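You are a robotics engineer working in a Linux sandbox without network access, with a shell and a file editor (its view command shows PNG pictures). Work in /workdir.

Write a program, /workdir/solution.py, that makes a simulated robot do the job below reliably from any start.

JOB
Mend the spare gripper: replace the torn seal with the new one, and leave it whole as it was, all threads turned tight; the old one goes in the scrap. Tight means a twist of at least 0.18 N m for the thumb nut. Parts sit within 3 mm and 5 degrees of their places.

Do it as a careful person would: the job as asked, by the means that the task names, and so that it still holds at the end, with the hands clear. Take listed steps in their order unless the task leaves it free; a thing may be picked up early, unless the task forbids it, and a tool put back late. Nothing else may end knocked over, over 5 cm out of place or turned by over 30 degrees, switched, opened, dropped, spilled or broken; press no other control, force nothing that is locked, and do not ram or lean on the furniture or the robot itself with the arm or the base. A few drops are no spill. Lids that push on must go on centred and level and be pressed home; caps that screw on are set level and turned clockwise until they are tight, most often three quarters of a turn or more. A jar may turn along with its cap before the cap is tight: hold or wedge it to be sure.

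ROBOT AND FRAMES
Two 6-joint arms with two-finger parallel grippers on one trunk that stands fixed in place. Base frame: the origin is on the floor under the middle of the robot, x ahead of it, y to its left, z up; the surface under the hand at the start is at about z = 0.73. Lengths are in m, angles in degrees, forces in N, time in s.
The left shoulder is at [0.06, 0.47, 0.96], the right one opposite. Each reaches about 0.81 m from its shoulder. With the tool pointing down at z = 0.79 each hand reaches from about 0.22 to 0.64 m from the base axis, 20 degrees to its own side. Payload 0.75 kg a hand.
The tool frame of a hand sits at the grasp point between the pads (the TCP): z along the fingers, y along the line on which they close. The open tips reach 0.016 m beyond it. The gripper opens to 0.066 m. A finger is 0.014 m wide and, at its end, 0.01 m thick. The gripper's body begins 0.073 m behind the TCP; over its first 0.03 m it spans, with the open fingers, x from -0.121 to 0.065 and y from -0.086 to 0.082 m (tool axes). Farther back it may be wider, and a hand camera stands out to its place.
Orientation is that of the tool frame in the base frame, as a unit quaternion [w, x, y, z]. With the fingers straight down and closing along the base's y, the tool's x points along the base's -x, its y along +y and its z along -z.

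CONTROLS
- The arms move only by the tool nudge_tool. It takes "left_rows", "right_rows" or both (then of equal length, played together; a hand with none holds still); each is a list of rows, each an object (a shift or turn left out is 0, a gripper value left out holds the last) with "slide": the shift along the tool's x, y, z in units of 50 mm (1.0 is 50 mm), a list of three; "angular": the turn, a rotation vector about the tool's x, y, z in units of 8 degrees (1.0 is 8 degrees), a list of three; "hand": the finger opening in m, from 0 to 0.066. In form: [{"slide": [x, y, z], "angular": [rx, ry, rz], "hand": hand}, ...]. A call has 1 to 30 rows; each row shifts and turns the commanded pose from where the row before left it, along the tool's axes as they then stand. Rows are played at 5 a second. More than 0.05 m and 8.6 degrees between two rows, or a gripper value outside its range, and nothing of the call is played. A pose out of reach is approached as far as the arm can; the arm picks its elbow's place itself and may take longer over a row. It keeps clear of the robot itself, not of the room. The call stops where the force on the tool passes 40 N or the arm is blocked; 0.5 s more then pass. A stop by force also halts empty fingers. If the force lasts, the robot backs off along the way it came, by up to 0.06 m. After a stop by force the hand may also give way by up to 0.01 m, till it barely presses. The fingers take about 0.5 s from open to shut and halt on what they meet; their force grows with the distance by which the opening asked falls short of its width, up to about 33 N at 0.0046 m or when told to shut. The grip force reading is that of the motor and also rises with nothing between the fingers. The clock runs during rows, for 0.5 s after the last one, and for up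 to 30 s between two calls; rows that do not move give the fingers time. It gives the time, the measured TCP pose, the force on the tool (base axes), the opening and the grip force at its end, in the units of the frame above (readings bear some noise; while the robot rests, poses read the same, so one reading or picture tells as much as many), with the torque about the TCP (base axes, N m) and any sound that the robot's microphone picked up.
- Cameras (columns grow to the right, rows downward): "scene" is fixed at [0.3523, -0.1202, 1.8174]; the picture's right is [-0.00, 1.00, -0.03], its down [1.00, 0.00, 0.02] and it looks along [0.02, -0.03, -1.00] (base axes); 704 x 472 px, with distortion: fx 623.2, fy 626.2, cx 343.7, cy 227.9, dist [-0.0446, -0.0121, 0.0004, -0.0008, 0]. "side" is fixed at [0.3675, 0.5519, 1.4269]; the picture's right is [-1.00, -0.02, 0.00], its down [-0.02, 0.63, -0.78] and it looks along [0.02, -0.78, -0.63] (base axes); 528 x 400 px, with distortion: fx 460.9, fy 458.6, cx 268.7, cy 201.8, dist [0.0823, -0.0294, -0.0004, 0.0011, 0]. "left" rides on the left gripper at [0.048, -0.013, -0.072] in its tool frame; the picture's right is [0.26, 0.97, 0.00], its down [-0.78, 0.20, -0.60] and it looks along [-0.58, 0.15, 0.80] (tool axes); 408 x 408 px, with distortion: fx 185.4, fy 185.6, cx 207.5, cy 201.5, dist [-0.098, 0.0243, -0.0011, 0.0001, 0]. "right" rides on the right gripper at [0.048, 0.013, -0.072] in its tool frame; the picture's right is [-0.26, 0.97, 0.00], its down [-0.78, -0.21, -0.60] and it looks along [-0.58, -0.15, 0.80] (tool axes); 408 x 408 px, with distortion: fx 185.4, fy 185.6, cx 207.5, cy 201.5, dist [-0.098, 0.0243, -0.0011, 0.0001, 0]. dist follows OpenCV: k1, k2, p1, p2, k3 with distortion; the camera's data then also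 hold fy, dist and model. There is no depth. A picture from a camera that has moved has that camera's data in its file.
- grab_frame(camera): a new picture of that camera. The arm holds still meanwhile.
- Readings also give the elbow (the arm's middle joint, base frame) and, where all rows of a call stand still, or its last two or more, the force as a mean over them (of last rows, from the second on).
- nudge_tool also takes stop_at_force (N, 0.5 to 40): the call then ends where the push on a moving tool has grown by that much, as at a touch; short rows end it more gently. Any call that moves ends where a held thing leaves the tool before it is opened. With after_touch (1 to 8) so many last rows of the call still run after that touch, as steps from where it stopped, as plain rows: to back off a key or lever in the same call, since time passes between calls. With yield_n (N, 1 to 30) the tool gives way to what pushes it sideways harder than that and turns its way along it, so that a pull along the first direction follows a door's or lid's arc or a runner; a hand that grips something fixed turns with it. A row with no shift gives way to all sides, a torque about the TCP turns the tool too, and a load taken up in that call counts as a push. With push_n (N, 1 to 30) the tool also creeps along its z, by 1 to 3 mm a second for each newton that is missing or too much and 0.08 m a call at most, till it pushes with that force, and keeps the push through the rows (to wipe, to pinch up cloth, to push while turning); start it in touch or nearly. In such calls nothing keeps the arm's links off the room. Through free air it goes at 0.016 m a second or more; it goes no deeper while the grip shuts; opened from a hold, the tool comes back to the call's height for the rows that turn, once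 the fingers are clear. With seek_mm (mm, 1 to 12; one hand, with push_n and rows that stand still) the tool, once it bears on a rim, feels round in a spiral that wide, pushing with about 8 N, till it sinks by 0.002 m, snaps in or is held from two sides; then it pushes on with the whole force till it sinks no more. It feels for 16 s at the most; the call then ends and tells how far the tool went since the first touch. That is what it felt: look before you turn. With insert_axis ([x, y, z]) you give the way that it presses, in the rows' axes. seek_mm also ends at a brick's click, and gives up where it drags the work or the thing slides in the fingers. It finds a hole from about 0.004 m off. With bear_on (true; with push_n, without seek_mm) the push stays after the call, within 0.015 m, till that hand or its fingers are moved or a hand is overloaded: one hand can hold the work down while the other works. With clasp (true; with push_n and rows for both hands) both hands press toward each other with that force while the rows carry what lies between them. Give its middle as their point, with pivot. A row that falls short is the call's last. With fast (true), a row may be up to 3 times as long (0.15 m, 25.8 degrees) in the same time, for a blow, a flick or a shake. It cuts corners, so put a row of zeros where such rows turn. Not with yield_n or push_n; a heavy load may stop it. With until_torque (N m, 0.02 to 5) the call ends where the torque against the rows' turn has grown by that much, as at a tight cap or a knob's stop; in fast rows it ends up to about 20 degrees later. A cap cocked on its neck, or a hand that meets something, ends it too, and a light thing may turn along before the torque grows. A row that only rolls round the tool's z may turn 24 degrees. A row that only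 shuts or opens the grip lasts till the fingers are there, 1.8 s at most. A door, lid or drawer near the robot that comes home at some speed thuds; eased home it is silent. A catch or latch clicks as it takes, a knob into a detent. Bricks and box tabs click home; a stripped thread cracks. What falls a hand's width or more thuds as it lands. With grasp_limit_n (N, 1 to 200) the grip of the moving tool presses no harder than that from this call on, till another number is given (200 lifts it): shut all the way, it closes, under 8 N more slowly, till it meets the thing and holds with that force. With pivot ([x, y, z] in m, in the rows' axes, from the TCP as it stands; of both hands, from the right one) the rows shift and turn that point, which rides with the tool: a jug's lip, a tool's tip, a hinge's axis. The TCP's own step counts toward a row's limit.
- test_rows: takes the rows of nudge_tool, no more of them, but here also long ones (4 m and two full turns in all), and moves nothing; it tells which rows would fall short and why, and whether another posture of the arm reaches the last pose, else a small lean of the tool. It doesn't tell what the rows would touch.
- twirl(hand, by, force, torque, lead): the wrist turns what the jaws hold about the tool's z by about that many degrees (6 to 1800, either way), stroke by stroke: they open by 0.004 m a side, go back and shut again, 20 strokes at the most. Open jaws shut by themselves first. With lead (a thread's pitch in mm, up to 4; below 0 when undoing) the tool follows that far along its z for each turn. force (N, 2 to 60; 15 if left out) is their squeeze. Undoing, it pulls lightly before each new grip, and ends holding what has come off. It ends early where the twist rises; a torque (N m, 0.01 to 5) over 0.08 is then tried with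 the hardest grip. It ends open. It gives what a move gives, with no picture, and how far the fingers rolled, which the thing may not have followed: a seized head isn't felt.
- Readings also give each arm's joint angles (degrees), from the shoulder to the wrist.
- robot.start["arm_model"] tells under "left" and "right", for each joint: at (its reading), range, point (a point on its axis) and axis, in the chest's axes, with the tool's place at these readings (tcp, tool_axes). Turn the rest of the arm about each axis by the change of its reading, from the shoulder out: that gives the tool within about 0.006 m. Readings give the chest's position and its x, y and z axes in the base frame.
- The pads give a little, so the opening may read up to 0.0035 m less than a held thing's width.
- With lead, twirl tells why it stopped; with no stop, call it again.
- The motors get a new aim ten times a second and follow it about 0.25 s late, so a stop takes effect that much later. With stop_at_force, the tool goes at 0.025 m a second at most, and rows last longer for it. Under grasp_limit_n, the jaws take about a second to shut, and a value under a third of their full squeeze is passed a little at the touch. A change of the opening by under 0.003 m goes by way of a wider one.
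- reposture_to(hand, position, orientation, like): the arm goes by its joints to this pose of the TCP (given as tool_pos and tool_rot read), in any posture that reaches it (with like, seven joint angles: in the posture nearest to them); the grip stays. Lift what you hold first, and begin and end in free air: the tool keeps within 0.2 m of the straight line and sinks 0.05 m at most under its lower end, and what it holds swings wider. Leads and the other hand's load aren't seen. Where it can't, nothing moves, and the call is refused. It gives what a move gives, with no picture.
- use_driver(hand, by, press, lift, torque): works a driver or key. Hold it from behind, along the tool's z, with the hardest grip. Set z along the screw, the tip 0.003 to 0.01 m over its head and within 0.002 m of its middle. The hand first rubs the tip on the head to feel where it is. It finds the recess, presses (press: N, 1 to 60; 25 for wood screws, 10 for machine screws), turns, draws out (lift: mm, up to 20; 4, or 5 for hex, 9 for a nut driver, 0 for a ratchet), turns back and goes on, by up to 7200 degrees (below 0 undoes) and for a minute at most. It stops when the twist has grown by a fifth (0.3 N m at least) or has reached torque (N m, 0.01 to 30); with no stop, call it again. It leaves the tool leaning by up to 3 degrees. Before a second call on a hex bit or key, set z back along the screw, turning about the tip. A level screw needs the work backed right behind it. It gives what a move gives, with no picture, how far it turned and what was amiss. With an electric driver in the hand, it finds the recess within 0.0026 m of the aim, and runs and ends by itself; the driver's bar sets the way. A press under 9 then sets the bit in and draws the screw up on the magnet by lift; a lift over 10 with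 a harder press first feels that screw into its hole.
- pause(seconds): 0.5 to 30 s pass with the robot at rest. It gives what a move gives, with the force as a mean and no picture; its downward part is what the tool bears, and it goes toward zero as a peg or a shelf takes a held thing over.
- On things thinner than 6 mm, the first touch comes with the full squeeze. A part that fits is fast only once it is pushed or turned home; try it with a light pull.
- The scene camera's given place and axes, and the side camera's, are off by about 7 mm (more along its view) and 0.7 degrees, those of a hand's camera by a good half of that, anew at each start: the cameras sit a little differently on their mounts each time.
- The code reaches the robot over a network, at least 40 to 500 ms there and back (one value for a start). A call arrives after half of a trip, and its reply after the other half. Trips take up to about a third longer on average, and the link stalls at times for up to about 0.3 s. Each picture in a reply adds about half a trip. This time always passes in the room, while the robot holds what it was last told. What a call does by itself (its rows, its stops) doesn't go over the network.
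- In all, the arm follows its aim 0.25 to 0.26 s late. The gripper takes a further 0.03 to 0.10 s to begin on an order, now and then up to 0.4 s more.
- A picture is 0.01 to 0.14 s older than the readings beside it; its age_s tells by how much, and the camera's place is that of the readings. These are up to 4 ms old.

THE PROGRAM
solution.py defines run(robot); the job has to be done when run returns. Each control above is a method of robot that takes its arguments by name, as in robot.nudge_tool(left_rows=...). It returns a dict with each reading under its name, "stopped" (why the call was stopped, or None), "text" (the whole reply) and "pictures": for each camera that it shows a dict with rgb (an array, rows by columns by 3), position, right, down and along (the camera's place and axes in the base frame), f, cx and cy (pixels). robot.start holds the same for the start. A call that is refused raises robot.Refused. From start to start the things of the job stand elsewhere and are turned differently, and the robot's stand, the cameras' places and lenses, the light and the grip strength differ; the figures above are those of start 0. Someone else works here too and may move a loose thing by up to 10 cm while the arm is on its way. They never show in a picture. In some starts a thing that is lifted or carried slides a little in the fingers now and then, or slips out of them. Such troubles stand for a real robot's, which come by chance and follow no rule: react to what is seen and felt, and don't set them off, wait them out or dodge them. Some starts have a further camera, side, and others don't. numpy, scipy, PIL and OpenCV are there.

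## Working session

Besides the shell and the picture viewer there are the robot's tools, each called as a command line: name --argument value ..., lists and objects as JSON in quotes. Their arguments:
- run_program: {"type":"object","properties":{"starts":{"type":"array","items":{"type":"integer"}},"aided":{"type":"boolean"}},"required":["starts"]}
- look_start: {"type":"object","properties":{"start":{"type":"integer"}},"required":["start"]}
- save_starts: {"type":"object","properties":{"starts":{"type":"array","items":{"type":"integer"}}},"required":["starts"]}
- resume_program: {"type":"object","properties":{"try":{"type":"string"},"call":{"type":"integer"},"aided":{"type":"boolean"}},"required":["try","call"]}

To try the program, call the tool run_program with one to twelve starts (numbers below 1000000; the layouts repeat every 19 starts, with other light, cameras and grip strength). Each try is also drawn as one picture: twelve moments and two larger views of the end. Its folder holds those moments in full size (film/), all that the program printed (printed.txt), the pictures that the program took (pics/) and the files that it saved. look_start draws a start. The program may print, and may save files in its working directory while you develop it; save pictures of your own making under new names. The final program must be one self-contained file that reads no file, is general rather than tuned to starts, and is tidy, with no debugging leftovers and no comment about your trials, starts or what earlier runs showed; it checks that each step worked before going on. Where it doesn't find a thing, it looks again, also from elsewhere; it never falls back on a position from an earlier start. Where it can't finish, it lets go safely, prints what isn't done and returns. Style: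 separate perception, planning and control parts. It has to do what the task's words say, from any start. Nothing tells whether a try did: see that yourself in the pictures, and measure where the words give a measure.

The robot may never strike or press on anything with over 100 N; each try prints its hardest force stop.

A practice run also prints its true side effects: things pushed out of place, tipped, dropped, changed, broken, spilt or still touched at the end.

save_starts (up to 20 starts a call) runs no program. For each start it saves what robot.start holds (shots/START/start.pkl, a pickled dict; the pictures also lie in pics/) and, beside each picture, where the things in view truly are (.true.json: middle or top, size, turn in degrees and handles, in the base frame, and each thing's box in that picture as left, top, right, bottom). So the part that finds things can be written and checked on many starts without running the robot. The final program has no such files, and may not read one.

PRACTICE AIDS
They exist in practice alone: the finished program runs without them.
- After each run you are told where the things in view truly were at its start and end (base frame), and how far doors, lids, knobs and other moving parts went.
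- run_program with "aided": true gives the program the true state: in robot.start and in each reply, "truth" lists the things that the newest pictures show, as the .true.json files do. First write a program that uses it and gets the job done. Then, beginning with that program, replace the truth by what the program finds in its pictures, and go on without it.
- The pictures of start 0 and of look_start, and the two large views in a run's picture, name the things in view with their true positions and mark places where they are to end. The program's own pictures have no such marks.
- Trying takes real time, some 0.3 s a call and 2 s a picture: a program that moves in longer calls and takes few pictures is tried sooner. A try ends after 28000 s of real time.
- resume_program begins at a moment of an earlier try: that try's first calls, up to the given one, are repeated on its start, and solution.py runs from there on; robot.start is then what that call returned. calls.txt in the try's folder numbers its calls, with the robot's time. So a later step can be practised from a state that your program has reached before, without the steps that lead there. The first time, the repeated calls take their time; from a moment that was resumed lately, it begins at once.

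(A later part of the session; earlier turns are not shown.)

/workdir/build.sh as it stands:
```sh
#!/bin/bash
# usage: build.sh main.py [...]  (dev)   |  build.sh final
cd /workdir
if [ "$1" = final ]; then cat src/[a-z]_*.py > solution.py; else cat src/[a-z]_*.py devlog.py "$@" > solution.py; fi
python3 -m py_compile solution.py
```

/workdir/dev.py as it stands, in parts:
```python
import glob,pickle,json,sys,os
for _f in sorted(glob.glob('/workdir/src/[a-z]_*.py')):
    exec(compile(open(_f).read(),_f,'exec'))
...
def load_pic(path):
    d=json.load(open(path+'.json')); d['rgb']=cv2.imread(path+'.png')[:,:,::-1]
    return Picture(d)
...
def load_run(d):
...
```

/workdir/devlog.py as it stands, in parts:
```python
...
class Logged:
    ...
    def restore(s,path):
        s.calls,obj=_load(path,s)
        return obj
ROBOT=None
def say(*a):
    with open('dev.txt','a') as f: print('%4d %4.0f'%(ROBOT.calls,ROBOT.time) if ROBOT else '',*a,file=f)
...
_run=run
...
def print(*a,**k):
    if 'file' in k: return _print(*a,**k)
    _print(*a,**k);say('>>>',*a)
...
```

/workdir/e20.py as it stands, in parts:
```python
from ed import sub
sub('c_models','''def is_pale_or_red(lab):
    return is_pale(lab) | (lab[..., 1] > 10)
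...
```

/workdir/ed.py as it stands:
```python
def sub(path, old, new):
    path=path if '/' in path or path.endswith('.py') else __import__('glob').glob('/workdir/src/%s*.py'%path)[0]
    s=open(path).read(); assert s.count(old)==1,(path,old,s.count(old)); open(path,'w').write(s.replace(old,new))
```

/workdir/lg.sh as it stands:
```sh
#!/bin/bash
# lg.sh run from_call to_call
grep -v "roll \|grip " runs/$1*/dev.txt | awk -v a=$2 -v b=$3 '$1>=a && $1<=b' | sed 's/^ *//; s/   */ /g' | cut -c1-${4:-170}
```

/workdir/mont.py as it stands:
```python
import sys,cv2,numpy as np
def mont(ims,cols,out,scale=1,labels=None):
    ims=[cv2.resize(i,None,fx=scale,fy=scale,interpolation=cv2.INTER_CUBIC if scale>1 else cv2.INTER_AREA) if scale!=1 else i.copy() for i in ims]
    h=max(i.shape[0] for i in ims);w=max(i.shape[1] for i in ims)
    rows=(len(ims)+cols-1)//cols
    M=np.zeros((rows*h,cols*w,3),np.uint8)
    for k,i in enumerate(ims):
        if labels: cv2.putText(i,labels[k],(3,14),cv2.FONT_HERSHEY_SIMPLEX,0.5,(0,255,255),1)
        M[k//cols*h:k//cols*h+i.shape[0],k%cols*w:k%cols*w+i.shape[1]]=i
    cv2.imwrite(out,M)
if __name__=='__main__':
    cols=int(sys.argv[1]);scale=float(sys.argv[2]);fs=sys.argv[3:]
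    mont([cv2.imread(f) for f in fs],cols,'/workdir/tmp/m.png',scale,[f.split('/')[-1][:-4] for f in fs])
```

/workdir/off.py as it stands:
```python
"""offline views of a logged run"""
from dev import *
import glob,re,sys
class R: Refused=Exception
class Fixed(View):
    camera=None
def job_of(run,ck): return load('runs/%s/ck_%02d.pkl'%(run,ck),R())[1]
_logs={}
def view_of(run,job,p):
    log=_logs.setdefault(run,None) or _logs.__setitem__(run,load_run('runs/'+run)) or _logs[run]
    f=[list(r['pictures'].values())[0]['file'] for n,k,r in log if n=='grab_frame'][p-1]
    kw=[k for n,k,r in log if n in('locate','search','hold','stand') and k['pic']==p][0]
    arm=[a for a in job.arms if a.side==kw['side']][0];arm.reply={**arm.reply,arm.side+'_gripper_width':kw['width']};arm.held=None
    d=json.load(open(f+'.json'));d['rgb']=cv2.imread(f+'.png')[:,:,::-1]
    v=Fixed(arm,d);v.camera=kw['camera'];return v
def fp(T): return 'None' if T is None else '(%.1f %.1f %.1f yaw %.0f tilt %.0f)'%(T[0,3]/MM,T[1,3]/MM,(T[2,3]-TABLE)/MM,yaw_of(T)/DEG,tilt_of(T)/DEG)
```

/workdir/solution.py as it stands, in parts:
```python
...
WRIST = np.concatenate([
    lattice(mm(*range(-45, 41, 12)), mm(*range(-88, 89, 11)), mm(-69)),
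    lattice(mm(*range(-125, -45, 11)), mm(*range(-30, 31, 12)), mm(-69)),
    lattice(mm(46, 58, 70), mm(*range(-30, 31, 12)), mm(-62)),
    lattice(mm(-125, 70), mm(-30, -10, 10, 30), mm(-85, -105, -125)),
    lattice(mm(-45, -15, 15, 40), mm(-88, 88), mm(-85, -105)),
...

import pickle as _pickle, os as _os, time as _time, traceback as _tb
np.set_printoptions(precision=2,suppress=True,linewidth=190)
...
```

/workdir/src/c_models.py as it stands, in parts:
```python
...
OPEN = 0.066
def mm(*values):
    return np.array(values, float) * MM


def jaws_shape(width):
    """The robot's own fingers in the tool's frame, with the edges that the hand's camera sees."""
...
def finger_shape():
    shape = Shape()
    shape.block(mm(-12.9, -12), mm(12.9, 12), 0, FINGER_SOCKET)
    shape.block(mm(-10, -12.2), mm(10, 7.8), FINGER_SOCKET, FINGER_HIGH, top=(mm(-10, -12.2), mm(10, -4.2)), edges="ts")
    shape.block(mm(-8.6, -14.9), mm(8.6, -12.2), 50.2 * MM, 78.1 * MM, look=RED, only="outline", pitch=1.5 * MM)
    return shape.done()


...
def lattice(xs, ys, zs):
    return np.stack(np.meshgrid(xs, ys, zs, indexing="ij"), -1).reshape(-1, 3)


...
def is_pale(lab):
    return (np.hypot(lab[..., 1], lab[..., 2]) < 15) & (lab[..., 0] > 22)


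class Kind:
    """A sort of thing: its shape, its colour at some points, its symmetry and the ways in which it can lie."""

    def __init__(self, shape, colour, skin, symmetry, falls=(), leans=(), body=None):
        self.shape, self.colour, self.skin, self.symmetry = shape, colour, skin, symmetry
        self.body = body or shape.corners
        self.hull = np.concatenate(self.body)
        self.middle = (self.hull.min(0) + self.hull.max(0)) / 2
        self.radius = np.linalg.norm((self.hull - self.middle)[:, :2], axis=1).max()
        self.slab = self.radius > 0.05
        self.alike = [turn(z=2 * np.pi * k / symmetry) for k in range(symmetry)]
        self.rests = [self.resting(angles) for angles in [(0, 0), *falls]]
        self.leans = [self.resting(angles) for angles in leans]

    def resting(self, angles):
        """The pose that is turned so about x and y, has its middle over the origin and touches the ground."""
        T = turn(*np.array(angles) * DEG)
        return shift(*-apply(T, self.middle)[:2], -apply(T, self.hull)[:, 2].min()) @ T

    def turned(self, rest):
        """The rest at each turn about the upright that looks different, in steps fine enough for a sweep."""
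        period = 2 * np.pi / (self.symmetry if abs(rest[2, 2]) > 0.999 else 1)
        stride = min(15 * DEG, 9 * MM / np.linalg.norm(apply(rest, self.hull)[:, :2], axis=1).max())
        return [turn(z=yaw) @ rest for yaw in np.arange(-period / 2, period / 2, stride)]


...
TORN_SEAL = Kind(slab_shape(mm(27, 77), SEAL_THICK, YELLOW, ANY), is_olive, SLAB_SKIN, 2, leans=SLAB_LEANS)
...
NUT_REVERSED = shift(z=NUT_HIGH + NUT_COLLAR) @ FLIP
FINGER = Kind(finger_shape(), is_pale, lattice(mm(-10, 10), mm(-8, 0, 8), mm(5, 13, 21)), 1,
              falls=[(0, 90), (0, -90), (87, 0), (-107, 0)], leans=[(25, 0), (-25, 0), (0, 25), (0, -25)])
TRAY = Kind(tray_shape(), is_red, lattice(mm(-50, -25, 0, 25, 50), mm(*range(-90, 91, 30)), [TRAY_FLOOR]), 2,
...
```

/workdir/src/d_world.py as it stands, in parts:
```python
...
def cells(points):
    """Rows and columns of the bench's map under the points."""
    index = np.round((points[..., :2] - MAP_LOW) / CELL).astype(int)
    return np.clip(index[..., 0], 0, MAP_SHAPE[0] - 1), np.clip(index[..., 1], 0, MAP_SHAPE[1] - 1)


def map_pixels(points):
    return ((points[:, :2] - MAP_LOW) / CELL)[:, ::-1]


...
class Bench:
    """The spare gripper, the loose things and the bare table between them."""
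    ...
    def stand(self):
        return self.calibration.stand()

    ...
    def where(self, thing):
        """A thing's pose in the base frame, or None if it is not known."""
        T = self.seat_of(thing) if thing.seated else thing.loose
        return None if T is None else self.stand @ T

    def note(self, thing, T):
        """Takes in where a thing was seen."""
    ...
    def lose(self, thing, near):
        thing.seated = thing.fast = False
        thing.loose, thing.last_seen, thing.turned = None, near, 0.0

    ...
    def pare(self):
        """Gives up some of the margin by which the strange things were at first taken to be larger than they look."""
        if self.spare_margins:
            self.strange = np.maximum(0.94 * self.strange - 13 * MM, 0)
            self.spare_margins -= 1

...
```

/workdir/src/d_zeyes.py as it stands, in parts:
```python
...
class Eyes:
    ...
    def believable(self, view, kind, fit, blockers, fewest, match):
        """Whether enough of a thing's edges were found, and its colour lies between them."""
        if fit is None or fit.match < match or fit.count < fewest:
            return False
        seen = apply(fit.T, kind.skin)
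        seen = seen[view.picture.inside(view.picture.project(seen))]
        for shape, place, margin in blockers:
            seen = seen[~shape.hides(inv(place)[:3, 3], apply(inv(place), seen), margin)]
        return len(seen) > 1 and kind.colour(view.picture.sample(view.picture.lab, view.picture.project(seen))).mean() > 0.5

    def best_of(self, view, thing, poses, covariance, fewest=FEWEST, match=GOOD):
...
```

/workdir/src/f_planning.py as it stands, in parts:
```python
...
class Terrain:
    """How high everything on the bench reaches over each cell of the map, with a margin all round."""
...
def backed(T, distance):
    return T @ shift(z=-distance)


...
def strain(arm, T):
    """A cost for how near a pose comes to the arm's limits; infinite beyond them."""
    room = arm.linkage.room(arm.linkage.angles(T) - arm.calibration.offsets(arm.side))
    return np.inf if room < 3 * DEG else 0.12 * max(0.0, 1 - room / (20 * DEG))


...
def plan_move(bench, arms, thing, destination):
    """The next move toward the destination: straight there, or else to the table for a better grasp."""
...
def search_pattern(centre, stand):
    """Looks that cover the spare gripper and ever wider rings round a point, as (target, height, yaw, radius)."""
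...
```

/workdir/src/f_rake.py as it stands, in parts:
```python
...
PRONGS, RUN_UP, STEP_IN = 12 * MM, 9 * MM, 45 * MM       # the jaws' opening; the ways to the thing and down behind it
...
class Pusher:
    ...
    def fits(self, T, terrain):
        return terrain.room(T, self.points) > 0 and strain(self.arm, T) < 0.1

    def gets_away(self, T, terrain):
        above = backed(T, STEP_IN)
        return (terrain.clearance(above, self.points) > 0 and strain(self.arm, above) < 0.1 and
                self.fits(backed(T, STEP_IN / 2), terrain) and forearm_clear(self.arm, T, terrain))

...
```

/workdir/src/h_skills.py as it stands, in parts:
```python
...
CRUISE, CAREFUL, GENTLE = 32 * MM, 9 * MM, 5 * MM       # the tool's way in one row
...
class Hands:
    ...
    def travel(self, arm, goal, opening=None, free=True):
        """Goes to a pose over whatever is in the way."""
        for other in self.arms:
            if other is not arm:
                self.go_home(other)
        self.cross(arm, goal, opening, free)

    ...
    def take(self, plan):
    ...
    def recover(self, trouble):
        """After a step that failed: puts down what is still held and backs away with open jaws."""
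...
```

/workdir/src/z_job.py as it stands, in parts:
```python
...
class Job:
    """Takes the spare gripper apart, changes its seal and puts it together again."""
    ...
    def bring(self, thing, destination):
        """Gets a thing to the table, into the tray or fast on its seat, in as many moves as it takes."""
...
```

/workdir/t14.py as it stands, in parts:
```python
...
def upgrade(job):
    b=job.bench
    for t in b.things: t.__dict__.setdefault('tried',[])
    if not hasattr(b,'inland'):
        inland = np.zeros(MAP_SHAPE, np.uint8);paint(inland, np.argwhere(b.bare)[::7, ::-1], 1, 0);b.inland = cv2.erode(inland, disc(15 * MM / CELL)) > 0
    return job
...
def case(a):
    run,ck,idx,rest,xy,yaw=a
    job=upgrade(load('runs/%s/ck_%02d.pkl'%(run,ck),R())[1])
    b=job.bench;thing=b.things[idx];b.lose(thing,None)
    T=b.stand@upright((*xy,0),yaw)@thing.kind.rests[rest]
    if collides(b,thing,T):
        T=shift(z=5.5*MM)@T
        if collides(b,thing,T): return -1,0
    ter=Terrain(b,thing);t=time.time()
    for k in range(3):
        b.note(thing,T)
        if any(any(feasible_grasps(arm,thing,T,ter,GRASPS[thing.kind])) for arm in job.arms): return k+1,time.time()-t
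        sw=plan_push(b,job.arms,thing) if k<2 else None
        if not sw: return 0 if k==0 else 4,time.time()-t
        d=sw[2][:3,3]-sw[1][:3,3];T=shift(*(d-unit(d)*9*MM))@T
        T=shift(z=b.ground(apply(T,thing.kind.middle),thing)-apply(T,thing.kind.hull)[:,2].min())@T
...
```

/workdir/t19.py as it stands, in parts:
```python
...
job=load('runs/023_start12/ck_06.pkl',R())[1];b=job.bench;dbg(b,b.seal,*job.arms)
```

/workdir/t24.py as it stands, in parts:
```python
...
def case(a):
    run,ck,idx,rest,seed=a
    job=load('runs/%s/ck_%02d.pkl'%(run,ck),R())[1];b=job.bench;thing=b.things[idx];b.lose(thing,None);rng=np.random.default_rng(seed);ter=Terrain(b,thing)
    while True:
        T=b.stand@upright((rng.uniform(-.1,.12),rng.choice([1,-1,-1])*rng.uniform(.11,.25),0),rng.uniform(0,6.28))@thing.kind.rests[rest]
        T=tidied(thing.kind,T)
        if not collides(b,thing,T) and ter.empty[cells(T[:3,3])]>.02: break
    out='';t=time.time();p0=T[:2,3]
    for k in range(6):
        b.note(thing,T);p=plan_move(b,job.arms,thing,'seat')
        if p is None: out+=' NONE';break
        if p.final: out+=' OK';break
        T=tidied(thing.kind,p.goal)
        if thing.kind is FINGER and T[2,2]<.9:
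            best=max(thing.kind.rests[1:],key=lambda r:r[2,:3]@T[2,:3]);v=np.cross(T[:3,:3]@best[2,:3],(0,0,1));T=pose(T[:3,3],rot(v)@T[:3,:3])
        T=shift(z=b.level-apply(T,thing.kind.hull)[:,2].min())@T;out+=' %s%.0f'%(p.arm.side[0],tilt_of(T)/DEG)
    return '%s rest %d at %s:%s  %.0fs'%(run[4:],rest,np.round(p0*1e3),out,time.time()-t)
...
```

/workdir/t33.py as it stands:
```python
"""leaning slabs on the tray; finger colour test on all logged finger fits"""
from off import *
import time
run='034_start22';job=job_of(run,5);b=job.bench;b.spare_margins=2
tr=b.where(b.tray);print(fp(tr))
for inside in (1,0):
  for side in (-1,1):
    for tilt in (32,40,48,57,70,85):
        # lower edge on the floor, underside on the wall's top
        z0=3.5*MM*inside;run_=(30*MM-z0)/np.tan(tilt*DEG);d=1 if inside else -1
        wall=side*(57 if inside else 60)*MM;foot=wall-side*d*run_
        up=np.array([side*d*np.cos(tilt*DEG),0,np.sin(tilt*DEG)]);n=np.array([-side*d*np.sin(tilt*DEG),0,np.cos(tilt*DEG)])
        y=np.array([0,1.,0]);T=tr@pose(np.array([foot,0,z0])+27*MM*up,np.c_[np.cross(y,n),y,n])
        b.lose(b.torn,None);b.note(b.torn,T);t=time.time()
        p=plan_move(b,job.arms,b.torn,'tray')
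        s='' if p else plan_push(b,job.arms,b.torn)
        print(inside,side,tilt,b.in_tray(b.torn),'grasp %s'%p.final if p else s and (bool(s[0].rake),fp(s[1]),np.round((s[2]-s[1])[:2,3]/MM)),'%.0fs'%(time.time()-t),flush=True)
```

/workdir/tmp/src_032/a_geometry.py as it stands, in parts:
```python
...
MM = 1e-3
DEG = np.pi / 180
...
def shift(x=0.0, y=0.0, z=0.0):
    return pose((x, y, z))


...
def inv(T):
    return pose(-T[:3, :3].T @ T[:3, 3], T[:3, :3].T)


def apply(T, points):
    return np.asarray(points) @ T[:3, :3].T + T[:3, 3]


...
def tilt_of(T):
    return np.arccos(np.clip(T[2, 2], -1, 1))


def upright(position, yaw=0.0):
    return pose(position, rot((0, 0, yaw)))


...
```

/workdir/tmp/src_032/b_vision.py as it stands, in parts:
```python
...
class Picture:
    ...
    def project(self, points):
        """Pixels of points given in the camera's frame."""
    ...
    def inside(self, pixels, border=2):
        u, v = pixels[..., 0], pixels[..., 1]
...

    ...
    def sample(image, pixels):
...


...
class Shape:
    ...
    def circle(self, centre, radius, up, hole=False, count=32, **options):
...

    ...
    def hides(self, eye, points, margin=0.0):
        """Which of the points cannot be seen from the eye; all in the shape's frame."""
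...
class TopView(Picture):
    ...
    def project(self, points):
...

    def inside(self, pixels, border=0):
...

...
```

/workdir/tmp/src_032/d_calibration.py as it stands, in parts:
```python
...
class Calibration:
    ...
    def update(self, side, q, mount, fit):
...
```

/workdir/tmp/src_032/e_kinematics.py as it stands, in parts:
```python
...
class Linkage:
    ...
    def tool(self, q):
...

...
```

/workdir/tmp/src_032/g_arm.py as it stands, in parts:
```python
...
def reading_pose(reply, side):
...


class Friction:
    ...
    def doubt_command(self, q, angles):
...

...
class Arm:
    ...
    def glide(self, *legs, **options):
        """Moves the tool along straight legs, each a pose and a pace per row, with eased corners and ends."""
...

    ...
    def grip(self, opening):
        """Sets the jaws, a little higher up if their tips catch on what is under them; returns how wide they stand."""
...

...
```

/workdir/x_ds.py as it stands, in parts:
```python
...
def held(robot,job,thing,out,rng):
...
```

```bash
cd /workdir && cat > e21.py <<'E'
from ed import sub
sub('f_rake','''            offset = (rear - RUN_UP - turned[above < top, 0].max(), aside - turned[above < 6 * MM, 1].mean(),
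                      height - turned[:, 2].min())
            T = frame @ shift(*offset) @ stance
            if height < top - 4 * MM and self.fits(T, terrain) and self.gets_away(T, terrain):
                yield self.cost + cost, T
''','''            pushing = above < top - height
            if height < top - 4 * MM and np.all(self.points[pushing, 2] > -45 * MM):
                T = frame @ shift(rear - RUN_UP - turned[pushing, 0].max(), aside - turned[above < 6 * MM, 1].mean(),
                                  height - turned[:, 2].min()) @ stance
                if self.fits(T, terrain) and self.gets_away(T, terrain):
                    yield self.cost + cost, T
''')
E
python3 e21.py; python3 t33.py
```

```text
(457.8 -442.9 -0.8 yaw -0 tilt 0)
1 -1 32 1.0 (False, '(356.7 -404.6 50.2 yaw 0 tilt 180)', array([ 47., -27.])) 5s
1 -1 40 0.75 (False, '(373.4 -442.8 50.2 yaw 0 tilt 180)', array([54.,  0.])) 4s
1 -1 48 0.75 (False, '(369.5 -442.8 50.2 yaw 0 tilt 180)', array([54.,  0.])) 3s
1 -1 57 0.75 (False, '(369.6 -442.7 50.2 yaw 0 tilt 180)', array([54.,  0.])) 3s
1 -1 70 0.75 (False, '(354.5 -429.0 50.2 yaw 0 tilt 180)', array([ 67., -18.])) 3s
1 -1 85 1.0 (False, '(360.5 -430.6 50.2 yaw 0 tilt 180)', array([ 67., -18.])) 4s
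1 1 32 1.0 (False, '(558.8 -481.2 50.2 yaw 0 tilt 180)', array([-47.,  27.])) 4s
1 1 40 0.75 (False, '(543.3 -443.0 50.2 yaw 0 tilt 180)', array([-54.,   0.])) 3s
1 1 48 0.75 (False, '(547.2 -443.1 50.2 yaw 0 tilt 180)', array([-54.,   0.])) 3s
1 1 57 0.75 (False, '(547.1 -443.1 50.2 yaw 0 tilt 180)', array([-54.,   0.])) 3s
1 1 70 0.75 (False, '(569.0 -459.5 50.2 yaw 0 tilt 180)', array([-67.,  18.])) 3s
1 1 85 1.0 (False, '(563.0 -457.8 50.2 yaw 0 tilt 180)', array([-67.,  18.])) 3s
0 -1 32 0.0 None 0s
0 -1 40 0.5 (False, '(371.5 -342.2 17.7 yaw 0 tilt 180)', array([  0., -39.])) 4s
0 -1 48 0.5 (False, '(410.3 -536.7 50.2 yaw 0 tilt 180)', array([-14.,  52.])) 3s
0 -1 57 0.5 (False, '(446.5 -362.6 26.3 yaw -30 tilt 170)', array([-20., -34.])) 2s
0 -1 70 0.5 (False, '(455.1 -379.0 23.7 yaw 0 tilt 180)', array([-28., -28.])) 3s
0 -1 85 0.25 (False, '(465.8 -513.9 26.4 yaw -45 tilt 170)', array([-38.,  38.])) 3s
0 1 32 0.0 None 0s
0 1 40 0.5 (False, '(532.9 -348.7 54.7 yaw 90 tilt 160)', array([  0., -84.])) 1s
0 1 48 0.5 (False, '(502.5 -349.8 52.8 yaw 105 tilt 170)', array([ 14., -52.])) 1s
0 1 57 0.5 (False, '(460.7 -377.1 23.7 yaw 0 tilt 180)', array([ 28., -28.])) 1s
0 1 70 0.5 (False, '(450.0 -399.7 23.7 yaw 0 tilt 180)', array([ 34., -20.])) 2s
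0 1 85 0.25 (False, '(449.0 -372.6 26.3 yaw -45 tilt 170)', array([ 38., -38.])) 2s
```

```bash
cd /workdir && python3 - <<'E'
from ed import sub
sub('f_rake','np.all(self.points[pushing, 2] > -45 * MM)','np.all(self.points[pushing, 2] > WRIST[:, 2].max())')
s=open('dev.py').read().replace("glob.glob('/workdir/src/[a-z]_*.py')","glob.glob(os.environ.get('SRC','/workdir/src')+'/[a-z]_*.py')");open('dev.py','w').write(s)
import os
os.makedirs('tmp/src_034',exist_ok=True)
t=open('runs/034_start22/solution.py').read();open('tmp/src_034/a_all.py','w').write(t[:t.index('import pickle as _pickle')])
E
SRC=/workdir/tmp/src_034 timeout 280 python3 t14.py 034_start27 nut,nutside,fing1,plate 40;  timeout 280 python3 t14.py 034_start27 nut,nutside,fing1,plate 40
```

```text
034_start27 nut direct 6 one 14 two 0 | none 3 stuck 7 max 8s
034_start27 nutside direct 5 one 12 two 1 | none 3 stuck 9 max 8s
034_start27 fing1 direct 1 one 2 two 0 | none 12 stuck 4 max 2s
034_start27 plate direct 3 one 1 two 0 | none 0 stuck 0 max 0s
034_start27 nut direct 6 one 14 two 0 | none 4 stuck 6 max 9s
034_start27 nutside direct 5 one 13 two 0 | none 4 stuck 8 max 9s
034_start27 fing1 direct 1 one 2 two 0 | none 9 stuck 7 max 5s
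034_start27 plate direct 3 one 1 two 0 | none 0 stuck 0 max 0s
```

```bash
cd /workdir && python3 - <<'E'
s=open('t14.py').read()
s=s.replace("    b=job.bench\n    for t in b.things: t.__dict__","    b=job.bench;b.spare_margins=2\n    for t in b.things: t.__dict__")
s=s.replace("""    for k in range(3):
        b.note(thing,T)
""","""    n=0
    for k in range(6):
        b.note(thing,T);ter=Terrain(b,thing)
""").replace("return k+1,time.time()-t","return min(n,2)+1,time.time()-t").replace("""if k<2 else None
        if not sw: return 0 if k==0 else 4,time.time()-t
""","""if k<5 else None
        m=b.spare_margins;b.pare()
        if not sw and m: continue
        if not sw: return 0 if n==0 else 4,time.time()-t
        n+=1
""")
open('t14.py','w').write(s)
E
timeout 570 python3 t14.py 034_start27,034_start33 nut,fing1,fing3 50
```

```text
034_start27 nut direct 7 one 15 two 1 | none 5 stuck 10 max 14s
034_start27 fing1 direct 1 one 3 two 0 | none 9 stuck 10 max 9s
034_start27 fing3 direct 6 one 2 two 0 | none 7 stuck 3 max 6s
034_start33 nut direct 18 one 18 two 0 | none 2 stuck 5 max 16s
034_start33 fing1 direct 6 one 6 two 2 | none 7 stuck 15 max 13s
034_start33 fing3 direct 10 one 3 two 1 | none 3 stuck 10 max 12s
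```

View /workdir/tmp/m.png

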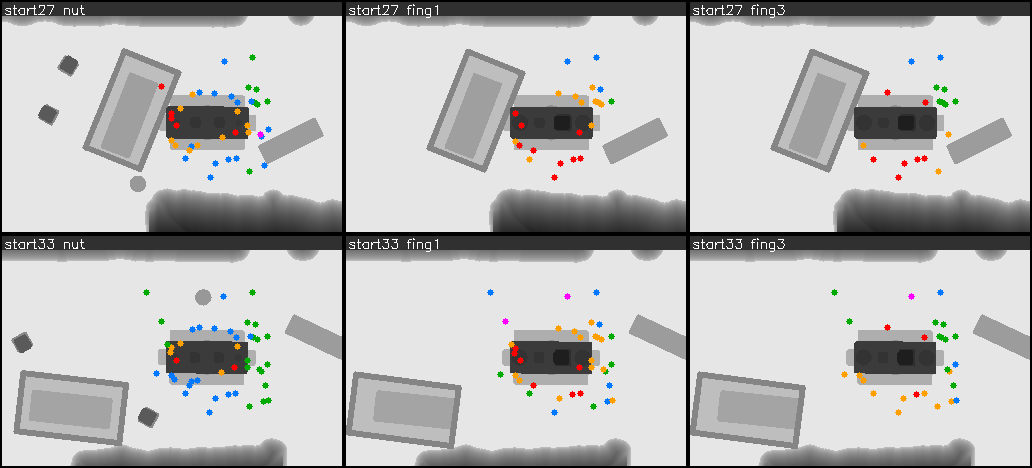

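```bash
cd /workdir && cat > t34.py <<'E'
from off import *
res=[]
for d in sorted(glob.glob('runs/03[234]_start*')):
    if not os.path.isdir(d): continue
    try: log=load_run(d)
    except Exception as e: continue
    grabs=[r for n,k,r in log if n=='grab_frame']
    for n,k,r in log:
        if n in('locate','search') and k['name']=='finger' and k['T'] is not None:
            g=grabs[k['pic']-1];pic=load_pic(list(g['pictures'].values())[0]['file'])
            seen=apply(inv(k['camera'])@k['T'],FINGER.skin);seen=seen[pic.inside(pic.project(seen))]
            place=inv(k['mount']);seen=seen[~jaws_shape(k['width']).hides(inv(place)[:3,3],apply(inv(place),seen),1.5*MM)]
            share=is_pale(pic.sample(pic.lab,pic.project(seen))).mean() if len(seen) else -1
            ts=[np.linalg.norm(apply(k['T'],FINGER.middle)-t['centre']) for t in g.get('truth',[]) if t['name']=='gripper finger']
            res.append((share,len(seen),min(ts) if ts else -1,d[5:],k['pic'],n,tilt_of(k['T'])/DEG))
res.sort()
print(len(res))
for r in res:
    if r[0]<.8 or r[2]>.025: print('%.2f n%d err %.3f %s p%d %s tilt %.0f'%r)
E
python3 t34.py | head -70
```

```text
263
0.00 n18 err 0.100 034_start30 p70 search tilt 35
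0.00 n18 err 0.101 034_start30 p81 locate tilt 46
0.00 n18 err 0.101 034_start30 p76 search tilt 39
0.00 n18 err 0.102 034_start30 p87 search tilt 43
0.00 n18 err 0.102 034_start30 p65 search tilt 33
0.00 n18 err 0.102 034_start30 p68 search tilt 39
0.00 n18 err 0.103 034_start30 p74 search tilt 37
0.00 n18 err 0.103 034_start30 p80 locate tilt 46
0.00 n18 err 0.104 034_start30 p85 search tilt 52
0.00 n18 err 0.105 034_start30 p63 search tilt 39
0.00 n18 err 0.107 034_start30 p77 locate tilt 41
0.00 n18 err 0.107 034_start30 p66 locate tilt 36
0.00 n18 err 0.108 034_start30 p79 locate tilt 46
0.00 n18 err 0.114 034_start30 p78 locate tilt 45
0.00 n18 err 0.153 034_start30 p72 search tilt 46
0.00 n18 err 0.160 034_start30 p83 search tilt 21
0.00 n18 err 0.172 034_start30 p53 search tilt 30
0.00 n18 err 0.173 034_start30 p61 search tilt 37
0.00 n18 err 0.173 034_start30 p55 search tilt 34
0.00 n18 err 0.175 034_start30 p58 search tilt 37
0.00 n18 err 0.180 034_start30 p59 locate tilt 36
0.00 n18 err 0.183 034_start30 p56 locate tilt 33
0.33 n18 err 0.004 033_start1 p11 locate tilt 0
0.39 n18 err 0.003 033_start1 p9 locate tilt 0
0.39 n18 err 0.007 034_start27 p11 locate tilt 0
0.44 n18 err -1.000 032_start101 p57 locate tilt 0
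0.44 n18 err -1.000 032_start104 p37 locate tilt 0
0.44 n18 err 0.005 034_start27 p50 locate tilt 0
0.44 n18 err 0.008 033_start5 p71 locate tilt 0
0.44 n18 err 0.008 034_start55 p46 locate tilt 0
0.50 n18 err -1.000 032_start100 p44 locate tilt 0
0.50 n18 err -1.000 032_start105 p38 locate tilt 0
0.50 n18 err -1.000 032_start106 p42 locate tilt 0
0.50 n18 err -1.000 032_start108 p43 locate tilt 0
0.50 n18 err 0.004 034_start27 p52 locate tilt 0
0.56 n18 err 0.004 034_start27 p49 locate tilt 0
0.56 n18 err 0.005 034_start27 p47 locate tilt 0
0.61 n18 err -1.000 032_start101 p59 locate tilt 0
0.61 n18 err -1.000 032_start106 p40 locate tilt 0
0.61 n18 err 0.011 033_start17 p11 locate tilt 0
0.67 n18 err -1.000 032_start100 p9 locate tilt 0
0.67 n18 err -1.000 032_start100 p11 locate tilt 0
0.67 n18 err -1.000 032_start101 p11 locate tilt 0
0.67 n18 err -1.000 032_start101 p60 locate tilt 0
0.67 n18 err -1.000 032_start102 p9 locate tilt 0
0.67 n18 err -1.000 032_start102 p11 locate tilt 0
0.67 n18 err -1.000 032_start102 p39 locate tilt 0
0.67 n18 err -1.000 032_start102 p41 locate tilt 0
0.67 n18 err -1.000 032_start102 p42 locate tilt 0
0.67 n18 err -1.000 032_start102 p44 locate tilt 0
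0.67 n18 err -1.000 032_start103 p39 locate tilt 0
0.67 n18 err -1.000 032_start103 p41 locate tilt 0
0.67 n18 err -1.000 032_start104 p9 locate tilt 0
0.67 n18 err -1.000 032_start104 p42 locate tilt 0
0.67 n18 err -1.000 032_start105 p41 locate tilt 0
0.67 n18 err -1.000 032_start106 p9 locate tilt 0
0.67 n18 err -1.000 032_start106 p11 locate tilt 0
0.67 n18 err -1.000 032_start107 p9 locate tilt 0
0.67 n18 err -1.000 032_start107 p39 locate tilt 0
0.67 n18 err -1.000 032_start107 p42 locate tilt 0
0.67 n18 err -1.000 032_start108 p9 locate tilt 0
0.67 n18 err -1.000 032_start108 p11 locate tilt 0
0.67 n18 err -1.000 032_start108 p46 locate tilt 0
0.67 n18 err -1.000 032_start109 p9 locate tilt 0
0.67 n18 err -1.000 032_start109 p11 locate tilt 0
0.67 n18 err -1.000 032_start110 p9 locate tilt 0
0.67 n18 err -1.000 032_start110 p11 locate tilt 0
0.67 n18 err -1.000 032_start110 p46 locate tilt 0
0.67 n18 err -1.000 032_start110 p47 locate tilt 0
```

```bash
cd /workdir && python3 - <<'E'
from ed import sub
sub('c_models','''FINGER = Kind(finger_shape(), is_pale, lattice(mm(-10, 10), mm(-8, 0, 8), mm(5, 13, 21)), 1,
''','''FINGER_SKIN = np.r_[lattice(mm(-10, 10), mm(-8, 0, 8), mm(7, 19)), lattice(mm(-6, 0, 6), mm(-9, -6), mm(77))]
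FINGER = Kind(finger_shape(), is_pale, FINGER_SKIN, 1, share=0.15,
''')
sub('c_models','''    """A sort of thing: its shape, its colour at some points, its symmetry and the ways in which it can lie."""

    def __init__(self, shape, colour, skin, symmetry, falls=(), leans=(), body=None):
        self.shape, self.colour, self.skin, self.symmetry = shape, colour, skin, symmetry
''','''    """A sort of thing: its shape, the colour that a share of some points on it shows, its symmetry and the ways in
    which it can lie."""

    def __init__(self, shape, colour, skin, symmetry, share=0.5, falls=(), leans=(), body=None):
        self.shape, self.colour, self.skin, self.symmetry, self.share = shape, colour, skin, symmetry, share
''')
sub('d_zeyes','''        return len(seen) > 1 and kind.colour(view.picture.sample(view.picture.lab, view.picture.project(seen))).mean() > 0.5
''','''        if len(seen) < 2:
            return False
        return kind.colour(view.picture.sample(view.picture.lab, view.picture.project(seen))).mean() > kind.share
''')
E
python3 t34.py | awk '$1<0.62 || $4>0.025' | awk 'NR<4 || NR>20' | head -40
```

```text
0.00 n18 err 0.100 034_start30 p70 search tilt 35
0.00 n18 err 0.101 034_start30 p81 locate tilt 46
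0.00 n18 err 0.101 034_start30 p76 search tilt 39
0.00 n18 err 0.180 034_start30 p59 locate tilt 36
0.00 n18 err 0.183 034_start30 p56 locate tilt 33
0.56 n18 err -1.000 032_start101 p57 locate tilt 0
0.56 n18 err 0.004 033_start1 p11 locate tilt 0
0.56 n18 err 0.008 034_start55 p46 locate tilt 0
0.61 n18 err -1.000 032_start100 p44 locate tilt 0
0.61 n18 err -1.000 032_start105 p38 locate tilt 0
0.61 n18 err -1.000 032_start108 p43 locate tilt 0
0.61 n18 err 0.003 033_start1 p9 locate tilt 0
0.89 n18 err 0.029 033_start15 p69 search tilt 87
1.00 n12 err 0.026 033_start15 p71 locate tilt 84
1.00 n14 err 0.155 034_start30 p50 search tilt 89
1.00 n18 err 0.029 033_start15 p73 search tilt 89
```

```bash
cd /workdir && python3 - <<'E'
from ed import sub
sub('h_skills','''        """Looks for a thing round where it was last seen, from one place after another."""
        for target, height, yaw, radius in search_pattern(thing.last_seen, self.bench.stand[:3, 3]):
''','''        """Looks for a thing round where it was last seen, from one place after another; after several sightings
        that came to nothing, from other places first."""
        looks = search_pattern(thing.last_seen, self.bench.stand[:3, 3])
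        first = 2 * max(len(thing.tried) - 2, 0) % len(looks)
        for target, height, yaw, radius in looks[first:] + looks[:first]:
''')
sub('h_skills','''            self.take(rake)
        self.travel(''','''            self.take(rake)
        thing.tried.append(start)
        self.travel(''')
E
cat > x_r.py <<'E'

Bench.spare_margins=2
def main(robot):
    import glob
    t=robot.start['time']
    run,ck={399:('22',5),630:('28',8),917:('30',10)}[min((399,630,917),key=lambda k:abs(k-t))]
    job=robot.restore('/workdir/runs/034_start%s/ck_%02d.pkl'%(run,ck))
    for arm in job.arms: arm.reply=robot.start
    if run=='22':
        a=job.arms[0];a.reply=robot.pause(seconds=.5)
        for arm in job.arms: arm.reply=a.reply
        a.command=reading_pose(a.reply,a.side);a.friction.doubt_command(a.q,1*DEG)
        job.bench.lose(job.bench.torn,a.tool[:3,3]);job.steps=job.steps[:1]
    else: job.steps=job.steps[:1]
    Job.__init__=lambda s,robot:s.__dict__.update(job.__dict__)
    Job.survey=lambda s:0
    _run(robot)
E
./build.sh x_r.py; sed -n 266,268p runs/034_start28/calls.txt; sed -n 387,389p runs/034_start30/calls.txt
```

```text
266 629.6 s nudge_tool
267 629.8 s grab_frame
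268 636.8 s nudge_tool
387 916.7 s nudge_tool
388 916.8 s grab_frame
389 921.3 s nudge_tool
```

resume_program --try "runs/034_start22" --call 173 --aided true

```text
start 22: the program ran to its end; ended at 412 s after 4 calls; force stops 1, the hardest at 40 N; side effects: gr nut0 on the floor; gr worn was dropped, not set down; picture: runs/035_start22/film.png
truly, at the start (base frame, m): seal middle [0.303, 0.013, 0.749], turned -54.0 degrees; cover plate middle [0.364, -0.18, 0.856], turned -90.0 degrees; thumb nut middle [0.364, -0.117, 0.869], turned -90.0 degrees; gripper finger middle [0.364, -0.157, 0.901], turned -90.0 degrees; thumb nut middle [0.364, -0.243, 0.869], turned -90.0 degrees; gripper finger middle [0.364, -0.203, 0.901], turned 90.0 degrees; torn seal middle [0.364, -0.18, 0.847], turned -90.0 degrees; scrap top [0.454, -0.45, 0.733], turned -90.0 degrees; garnish board middle [0.299, 0.485, 0.803], turned 0.0 degrees; garnish board middle [0.299, 0.44, 0.803], turned 0.0 degrees; garnish board middle [0.299, 0.395, 0.803], turned 0.0 degrees; beaker middle [0.464, 0.495, 0.771], turned 90.0 degrees; beaker middle [0.464, 0.395, 0.771], turned 90.0 degrees; board block middle [0.299, 0.44, 0.743], turned -90.0 degrees; scrap tray middle [0.454, -0.45, 0.745], turned -90.0 degrees; leaflet middle [0.646, -0.166, 0.863], turned -95.0 degrees
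truly, at the end (base frame, m): seal middle [0.303, 0.013, 0.749], turned -54.0 degrees; cover plate middle [0.314, -0.374, 0.734], turned -74.0 degrees; thumb nut middle [-0.252, -0.385, 0.012], turned -34.0 degrees; gripper finger middle [0.469, -0.267, 0.769], turned 120.0 degrees; thumb nut middle [0.569, -0.496, 0.738], turned -97.0 degrees; gripper finger middle [0.498, -0.163, 0.769], turned 90.0 degrees; torn seal middle [0.447, -0.441, 0.739], turned -89.0 degrees; scrap top [0.455, -0.45, 0.733], turned -90.0 degrees; garnish board middle [0.299, 0.395, 0.803], turned 0.0 degrees; garnish board middle [0.299, 0.44, 0.803], turned 0.0 degrees; garnish board middle [0.299, 0.485, 0.803], turned 0.0 degrees; board block middle [0.299, 0.44, 0.743], turned -90.0 degrees; beaker middle [0.464, 0.395, 0.771], turned 90.0 degrees; beaker middle [0.464, 0.495, 0.771], turned 90.0 degrees; scrap tray middle [0.455, -0.45, 0.745], turned -90.0 degrees
```

```bash
cd /workdir && cat > t35.py <<'E'
from off import *
for d in sorted(glob.glob('runs/03[34]_start*')):
    run=d[5:];tr=load_run(d)[0][2]['truth'];b=job_of(run,1).bench;b.spare_margins=2
    L=[t for t in tr if t['name']=='leaflet'];c=[t for t in tr if t['name']=='cover plate'][0]['centre']
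    if not L: continue
    L=L[0];T=upright(np.array((*L['centre'][:2],.73))+b.stand[:3,3]-(*c[:2],.73),L['yaw']*DEG)
    out=[]
    for k in range(3):
        row=[]
        for z in (.01,.05,.1,.2):
            p=apply(T,[(x,-.0965+z/1.88,z) for x in np.arange(-.2,.201,.01)]);p=p[np.abs(p[:,1]-c[1])<.2]
            row.append('%4.0f'%((b.strange[cells(p)]-z).min()/MM))
        out.append(' '.join(row));b.pare()
    print(run,' | '.join(out))
E
python3 t35.py; grep -n "CHECKPOINT 05" runs/032_start10[0-5]/dev.txt; grep -c ">>>" runs/032_start10[0-5]/dev.txt
cat > x_lean.py <<'E'

Bench.spare_margins=2
def main(robot):
    job=robot.restore(CK)
    for arm in job.arms: arm.reply=robot.start
    b,h=job.bench,job.hands
    for x,y,yaw in CASES:
        say('CASE',x,y,yaw)
        try:
            plan=plan_move(b,job.arms,b.torn,'tray')
            if not plan or not plan.final: say('no plan');break
            h.take(plan);arm=plan.arm
            goal=min((b.where(b.tray)@upright((x*MM,y*MM,33*MM),yaw*DEG)@a for a in TORN_SEAL.alike),key=lambda G:strain(arm,G@inv(arm.held.T)))
            T=goal@inv(arm.held.T);h.travel(arm,shift(z=10*MM)@T);arm.glide((T,GENTLE),free=False)
            arm.held=None;arm.grip(OPEN);arm.glide((backed(arm.tool,60*MM),CAREFUL))
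            b.lose(b.torn,goal[:3,3])
            ROBOT.grab_frame(camera='scene');say('  !! LAID',[(t['name'],t['centre'],t['yaw'],t['tilt']) for t in ROBOT.truth if t['name'] in('torn seal','scrap tray')])
            job.bring(b.torn,'tray')
        except (Trouble,Missing) as e: say('>>> FAILED',e);h.recover(e)
        ROBOT.grab_frame(camera='scene');say('  !! END',[(t['name'],t['centre'],t['yaw'],t['tilt']) for t in ROBOT.truth if t['name'] in('torn seal','scrap tray')])
CK='/workdir/runs/032_start100/ck_05.pkl'
CASES=[(-48,0,0),(50,10,0),(-52,-10,12),(-70,0,0),(0,70,0)]
E
./build.sh x_lean.py
```

```text
033_start1   32   38   41   60 |   17   20   19   31 |    2    3   -1    4
033_start10   16   19   19   42 |    2    2   -1   14 |  -10  -14  -20  -11
033_start15   38   29   36   55 |   22   11   15   27 |    7   -5   -5    0
033_start17   34  -12 -100 -200 |   18  -27 -100 -200 |    4  -42 -100 -200
runs/032_start100/dev.txt:110: 152  364 CHECKPOINT 05
runs/032_start101/dev.txt:127: 175  434 CHECKPOINT 05
runs/032_start102/dev.txt:102: 146  359 CHECKPOINT 05
runs/032_start103/dev.txt:106: 151  382 CHECKPOINT 05
runs/032_start104/dev.txt:104: 148  350 CHECKPOINT 05
runs/032_start105/dev.txt:100: 143  374 CHECKPOINT 05
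runs/032_start100/dev.txt:2
runs/032_start101/dev.txt:3
runs/032_start102/dev.txt:0
runs/032_start103/dev.txt:0
runs/032_start104/dev.txt:0
runs/032_start105/dev.txt:0Traceback (most recent call last):
  File "/workdir/t35.py", line 12, in <module>
    row.append('%4.0f'%((b.strange[cells(p)]-z).min()/MM))
                        ~~~~~~~~~~~~~~~~~~~~~~~~~~~^^
    return umr_minimum(a, axis, None, out, keepdims, initial, where)
ValueError: zero-size array to reduction operation minimum which has no identity
```

```bash
cd /workdir && cat > t36.py <<'E'
from off import *
ims=[]
for d in sorted(glob.glob('runs/03[34]_start*')):
    run=d[5:];tr=load_run(d)[0][2]['truth'];b=job_of(run,1).bench
    L=[t for t in tr if t['name']=='leaflet'];c=[t for t in tr if t['name']=='cover plate'][0]['centre']
    if not L: continue
    L=L[0];T=upright(np.array((*L['centre'][:2],.73))+b.stand[:3,3]-(*c[:2],.73),L['yaw']*DEG)
    t=Terrain(b);im=np.repeat(np.uint8(235-np.clip(t.height/0.28,0,1)**.5*200)[...,None],3,2);im[(t.height==0)&~b.bare]=(200,230,200)
    for z in np.arange(0.004,.265,.012):
        p=apply(T,[(x,-.0965+z/1.88,z) for x in np.arange(-.21,.211,.01)]);m=b.strange[cells(p)]-z
        for q,k in zip(map_pixels(p),m): cv2.circle(im,tuple(map(int,q)),1,(0,0,255) if k<0 else (0,170,255) if k<.024 else (0,200,0),-1)
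    im=im[80:,130:620].copy();cv2.putText(im,run,(2,12),0,.45,(255,0,0));ims.append(cv2.resize(np.pad(im,((2,2),(2,2),(0,0))),None,fx=.75,fy=.75,interpolation=cv2.INTER_AREA))
while len(ims)%4: ims.append(ims[0]*0)
cv2.imwrite('tmp/m.png',np.vstack([np.hstack(ims[i:i+4]) for i in range(0,len(ims),4)]))
E
python3 t36.py
```

```text
(no output)
```

View /workdir/tmp/m.png

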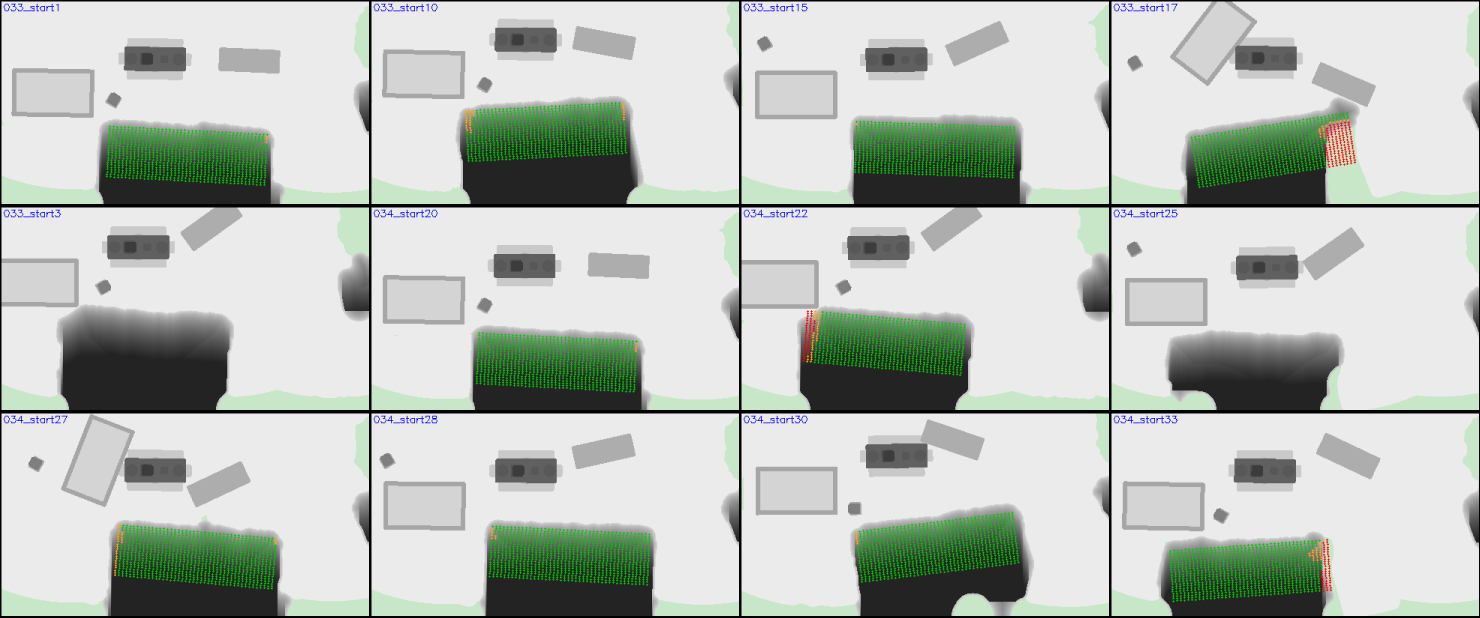

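```bash
cd /workdir && python3 - <<'E'
from ed import sub
sub('d_world','0.94 * self.strange - 13 * MM','0.96 * self.strange - 12 * MM')
E
sed -i 's/032_start100/032_start103/' x_lean.py; ./build.sh x_lean.py
```

```text
(no output)
```

resume_program --try "runs/032_start103" --call 151 --aided true

```text
start 103: the program ran to its end; ended at 447 s after 21 calls; force stops 0; side effects: none; picture: runs/036_start103/film.png
truly, at the start (base frame, m): seal middle [0.448, 0.038, 0.749], turned -63.0 degrees; cover plate middle [0.414, -0.13, 0.856], turned -90.0 degrees; thumb nut middle [0.414, -0.067, 0.869], turned -90.0 degrees; gripper finger middle [0.414, -0.107, 0.901], turned -90.0 degrees; thumb nut middle [0.414, -0.193, 0.869], turned -90.0 degrees; gripper finger middle [0.414, -0.153, 0.901], turned 90.0 degrees; torn seal middle [0.414, -0.13, 0.847], turned -90.0 degrees; scrap top [0.389, -0.281, 0.733], turned -21.0 degrees; seal block middle [0.448, 0.038, 0.737], turned -63.0 degrees; scrap tray middle [0.389, -0.281, 0.745], turned -21.0 degrees
truly, at the end (base frame, m): seal middle [0.448, 0.038, 0.749], turned -63.0 degrees; cover plate middle [0.566, -0.371, 0.734], turned -119.0 degrees; thumb nut middle [0.556, -0.493, 0.738], turned -140.0 degrees; gripper finger middle [0.427, -0.452, 0.769], turned -119.0 degrees; thumb nut middle [0.498, -0.52, 0.738], turned 25.0 degrees; gripper finger middle [0.308, -0.409, 0.769], turned 91.0 degrees; torn seal middle [0.375, -0.31, 0.752], turned 159.0 degrees; scrap top [0.389, -0.281, 0.733], turned -21.0 degrees; scrap tray middle [0.389, -0.281, 0.745], turned -21.0 degrees; garnish board middle [0.349, 0.445, 0.803], turned 0.0 degrees; garnish board middle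 [0.349, 0.49, 0.803], turned 0.0 degrees; garnish board middle [0.349, 0.535, 0.803], turned 0.0 degrees; board block middle [0.349, 0.49, 0.743], turned -90.0 degrees; beaker middle [0.514, 0.445, 0.771], turned 90.0 degrees; seal block middle [0.448, 0.038, 0.737], turned -63.0 degrees; beaker middle [0.514, 0.545, 0.771], turned 90.0 degrees
```

```bash
cd /workdir && ./lg.sh 036 0 999 220
```

```text
151 0 CASE -48 0 0
151 0 plan right final cost 0.30 from (407.7 -130.4 110.6 yaw -0 tilt 0) tool (408.0 -80.4 123.1 yaw 90 lean 0) to (397.3 -281.6 5.6 yaw -111 tilt 0) tool (443.9 -299.7 18.1 yaw -21 lean 0) 1.5s
152 385 went right (407.0 -79.6 165.8 yaw 89 lean 0) miss [-1.06 0.87 -0.8 ] F [2. 3.5 0.7]
153 385 stand p1 right True m0.96/n320 innov [-0.1 -0.2 0.5 | -0.1 -0.1 0.0] 0.0s
158 400 went right (410.0 -340.0 55.1 yaw -21 lean 0) miss [-1.96 -0.96 -0.32] F [-0.1 0. -2.2]
162 407 !! LAID [('torn seal', [0.374, -0.319, 0.754], 159.0, 36), ('scrap tray', [0.389, -0.281, 0.745], -21.0, 0)]
162 407 CHECKPOINT 05
162 407 BRING torn seal tray
163 410 went right (367.5 -321.2 199.6 yaw 0 lean 0) miss [0.96 0.1 0.94] F [-0.1 -0.7 -1.1]
164 410 search p3 scrap tray () None m0.69/n149 m0.69/n149 m0.30/n156 0.2s
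164 410 search p3 torn seal (False,) None m0.47/n340 m0.37/n309 m0.33/n293 0.5s
164 410 search p3 torn seal (True,) (365.8 -321.6 17.5 yaw 69 tilt 40) m0.81/n342 m0.81/n342 m0.81/n342 true-bel [ 7.06 -0.45 2.72] tilt 36 4.2s
164 410 plan NONE 0.0s
164 410 push right jaws (365.8 -321.6 17.5 yaw 69 tilt 40) (365.0 -397.1 19.8 yaw 90 lean 10) (365.0 -358.1 19.8 yaw 90 lean 10) 5.3s
165 426 went right (359.0 -392.1 63.4 yaw 90 lean 10) miss [-0.42 -0.53 -0.71] F [ 2.1 -0.2 -2.3]
166 426 locate p4 torn seal None m0.48/n21 expected (365.8 -321.6 17.5 yaw 69 tilt 40) true-bel [ 7.06 -0.45 2.72] tilt 36
170 441 went right (364.6 -281.8 198.7 yaw 0 lean 0) miss [-1.23 0.81 -0.02] F [-0.3 0.5 -0.5]
171 441 search p5 scrap tray () (382.4 -281.6 -1.2 yaw 69 tilt 0) m0.96/n162 m0.96/n162 m0.96/n162 true-bel [6.63 0.58 1.21] tilt 0 0.2s
171 441 search p5 torn seal (False,) None m0.49/n339 m0.40/n304 m0.27/n340 0.5s
171 441 search p5 torn seal (True,) (367.1 -313.8 16.9 yaw 69 tilt 34) m0.79/n343 m0.79/n343 m0.79/n343 true-bel [6.79 1.25 0.91] tilt 30 4.0s
172 441 !! END [('torn seal', [0.375, -0.31, 0.752], 159.0, 30), ('scrap tray', [0.389, -0.281, 0.745], -21.0, 0)]
172 441 CASE 50 10 0
172 441 plan NONE 0.1s
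172 441 no plan
172 441 END 6 pictures
```

```bash
cd /workdir && sed -i 's/^CASES=.*/CASES=[(54,0,0),(-70,0,0),(0,70,0)]/' x_lean.py; ./build.sh x_lean.py
```

```text
(no output)
```

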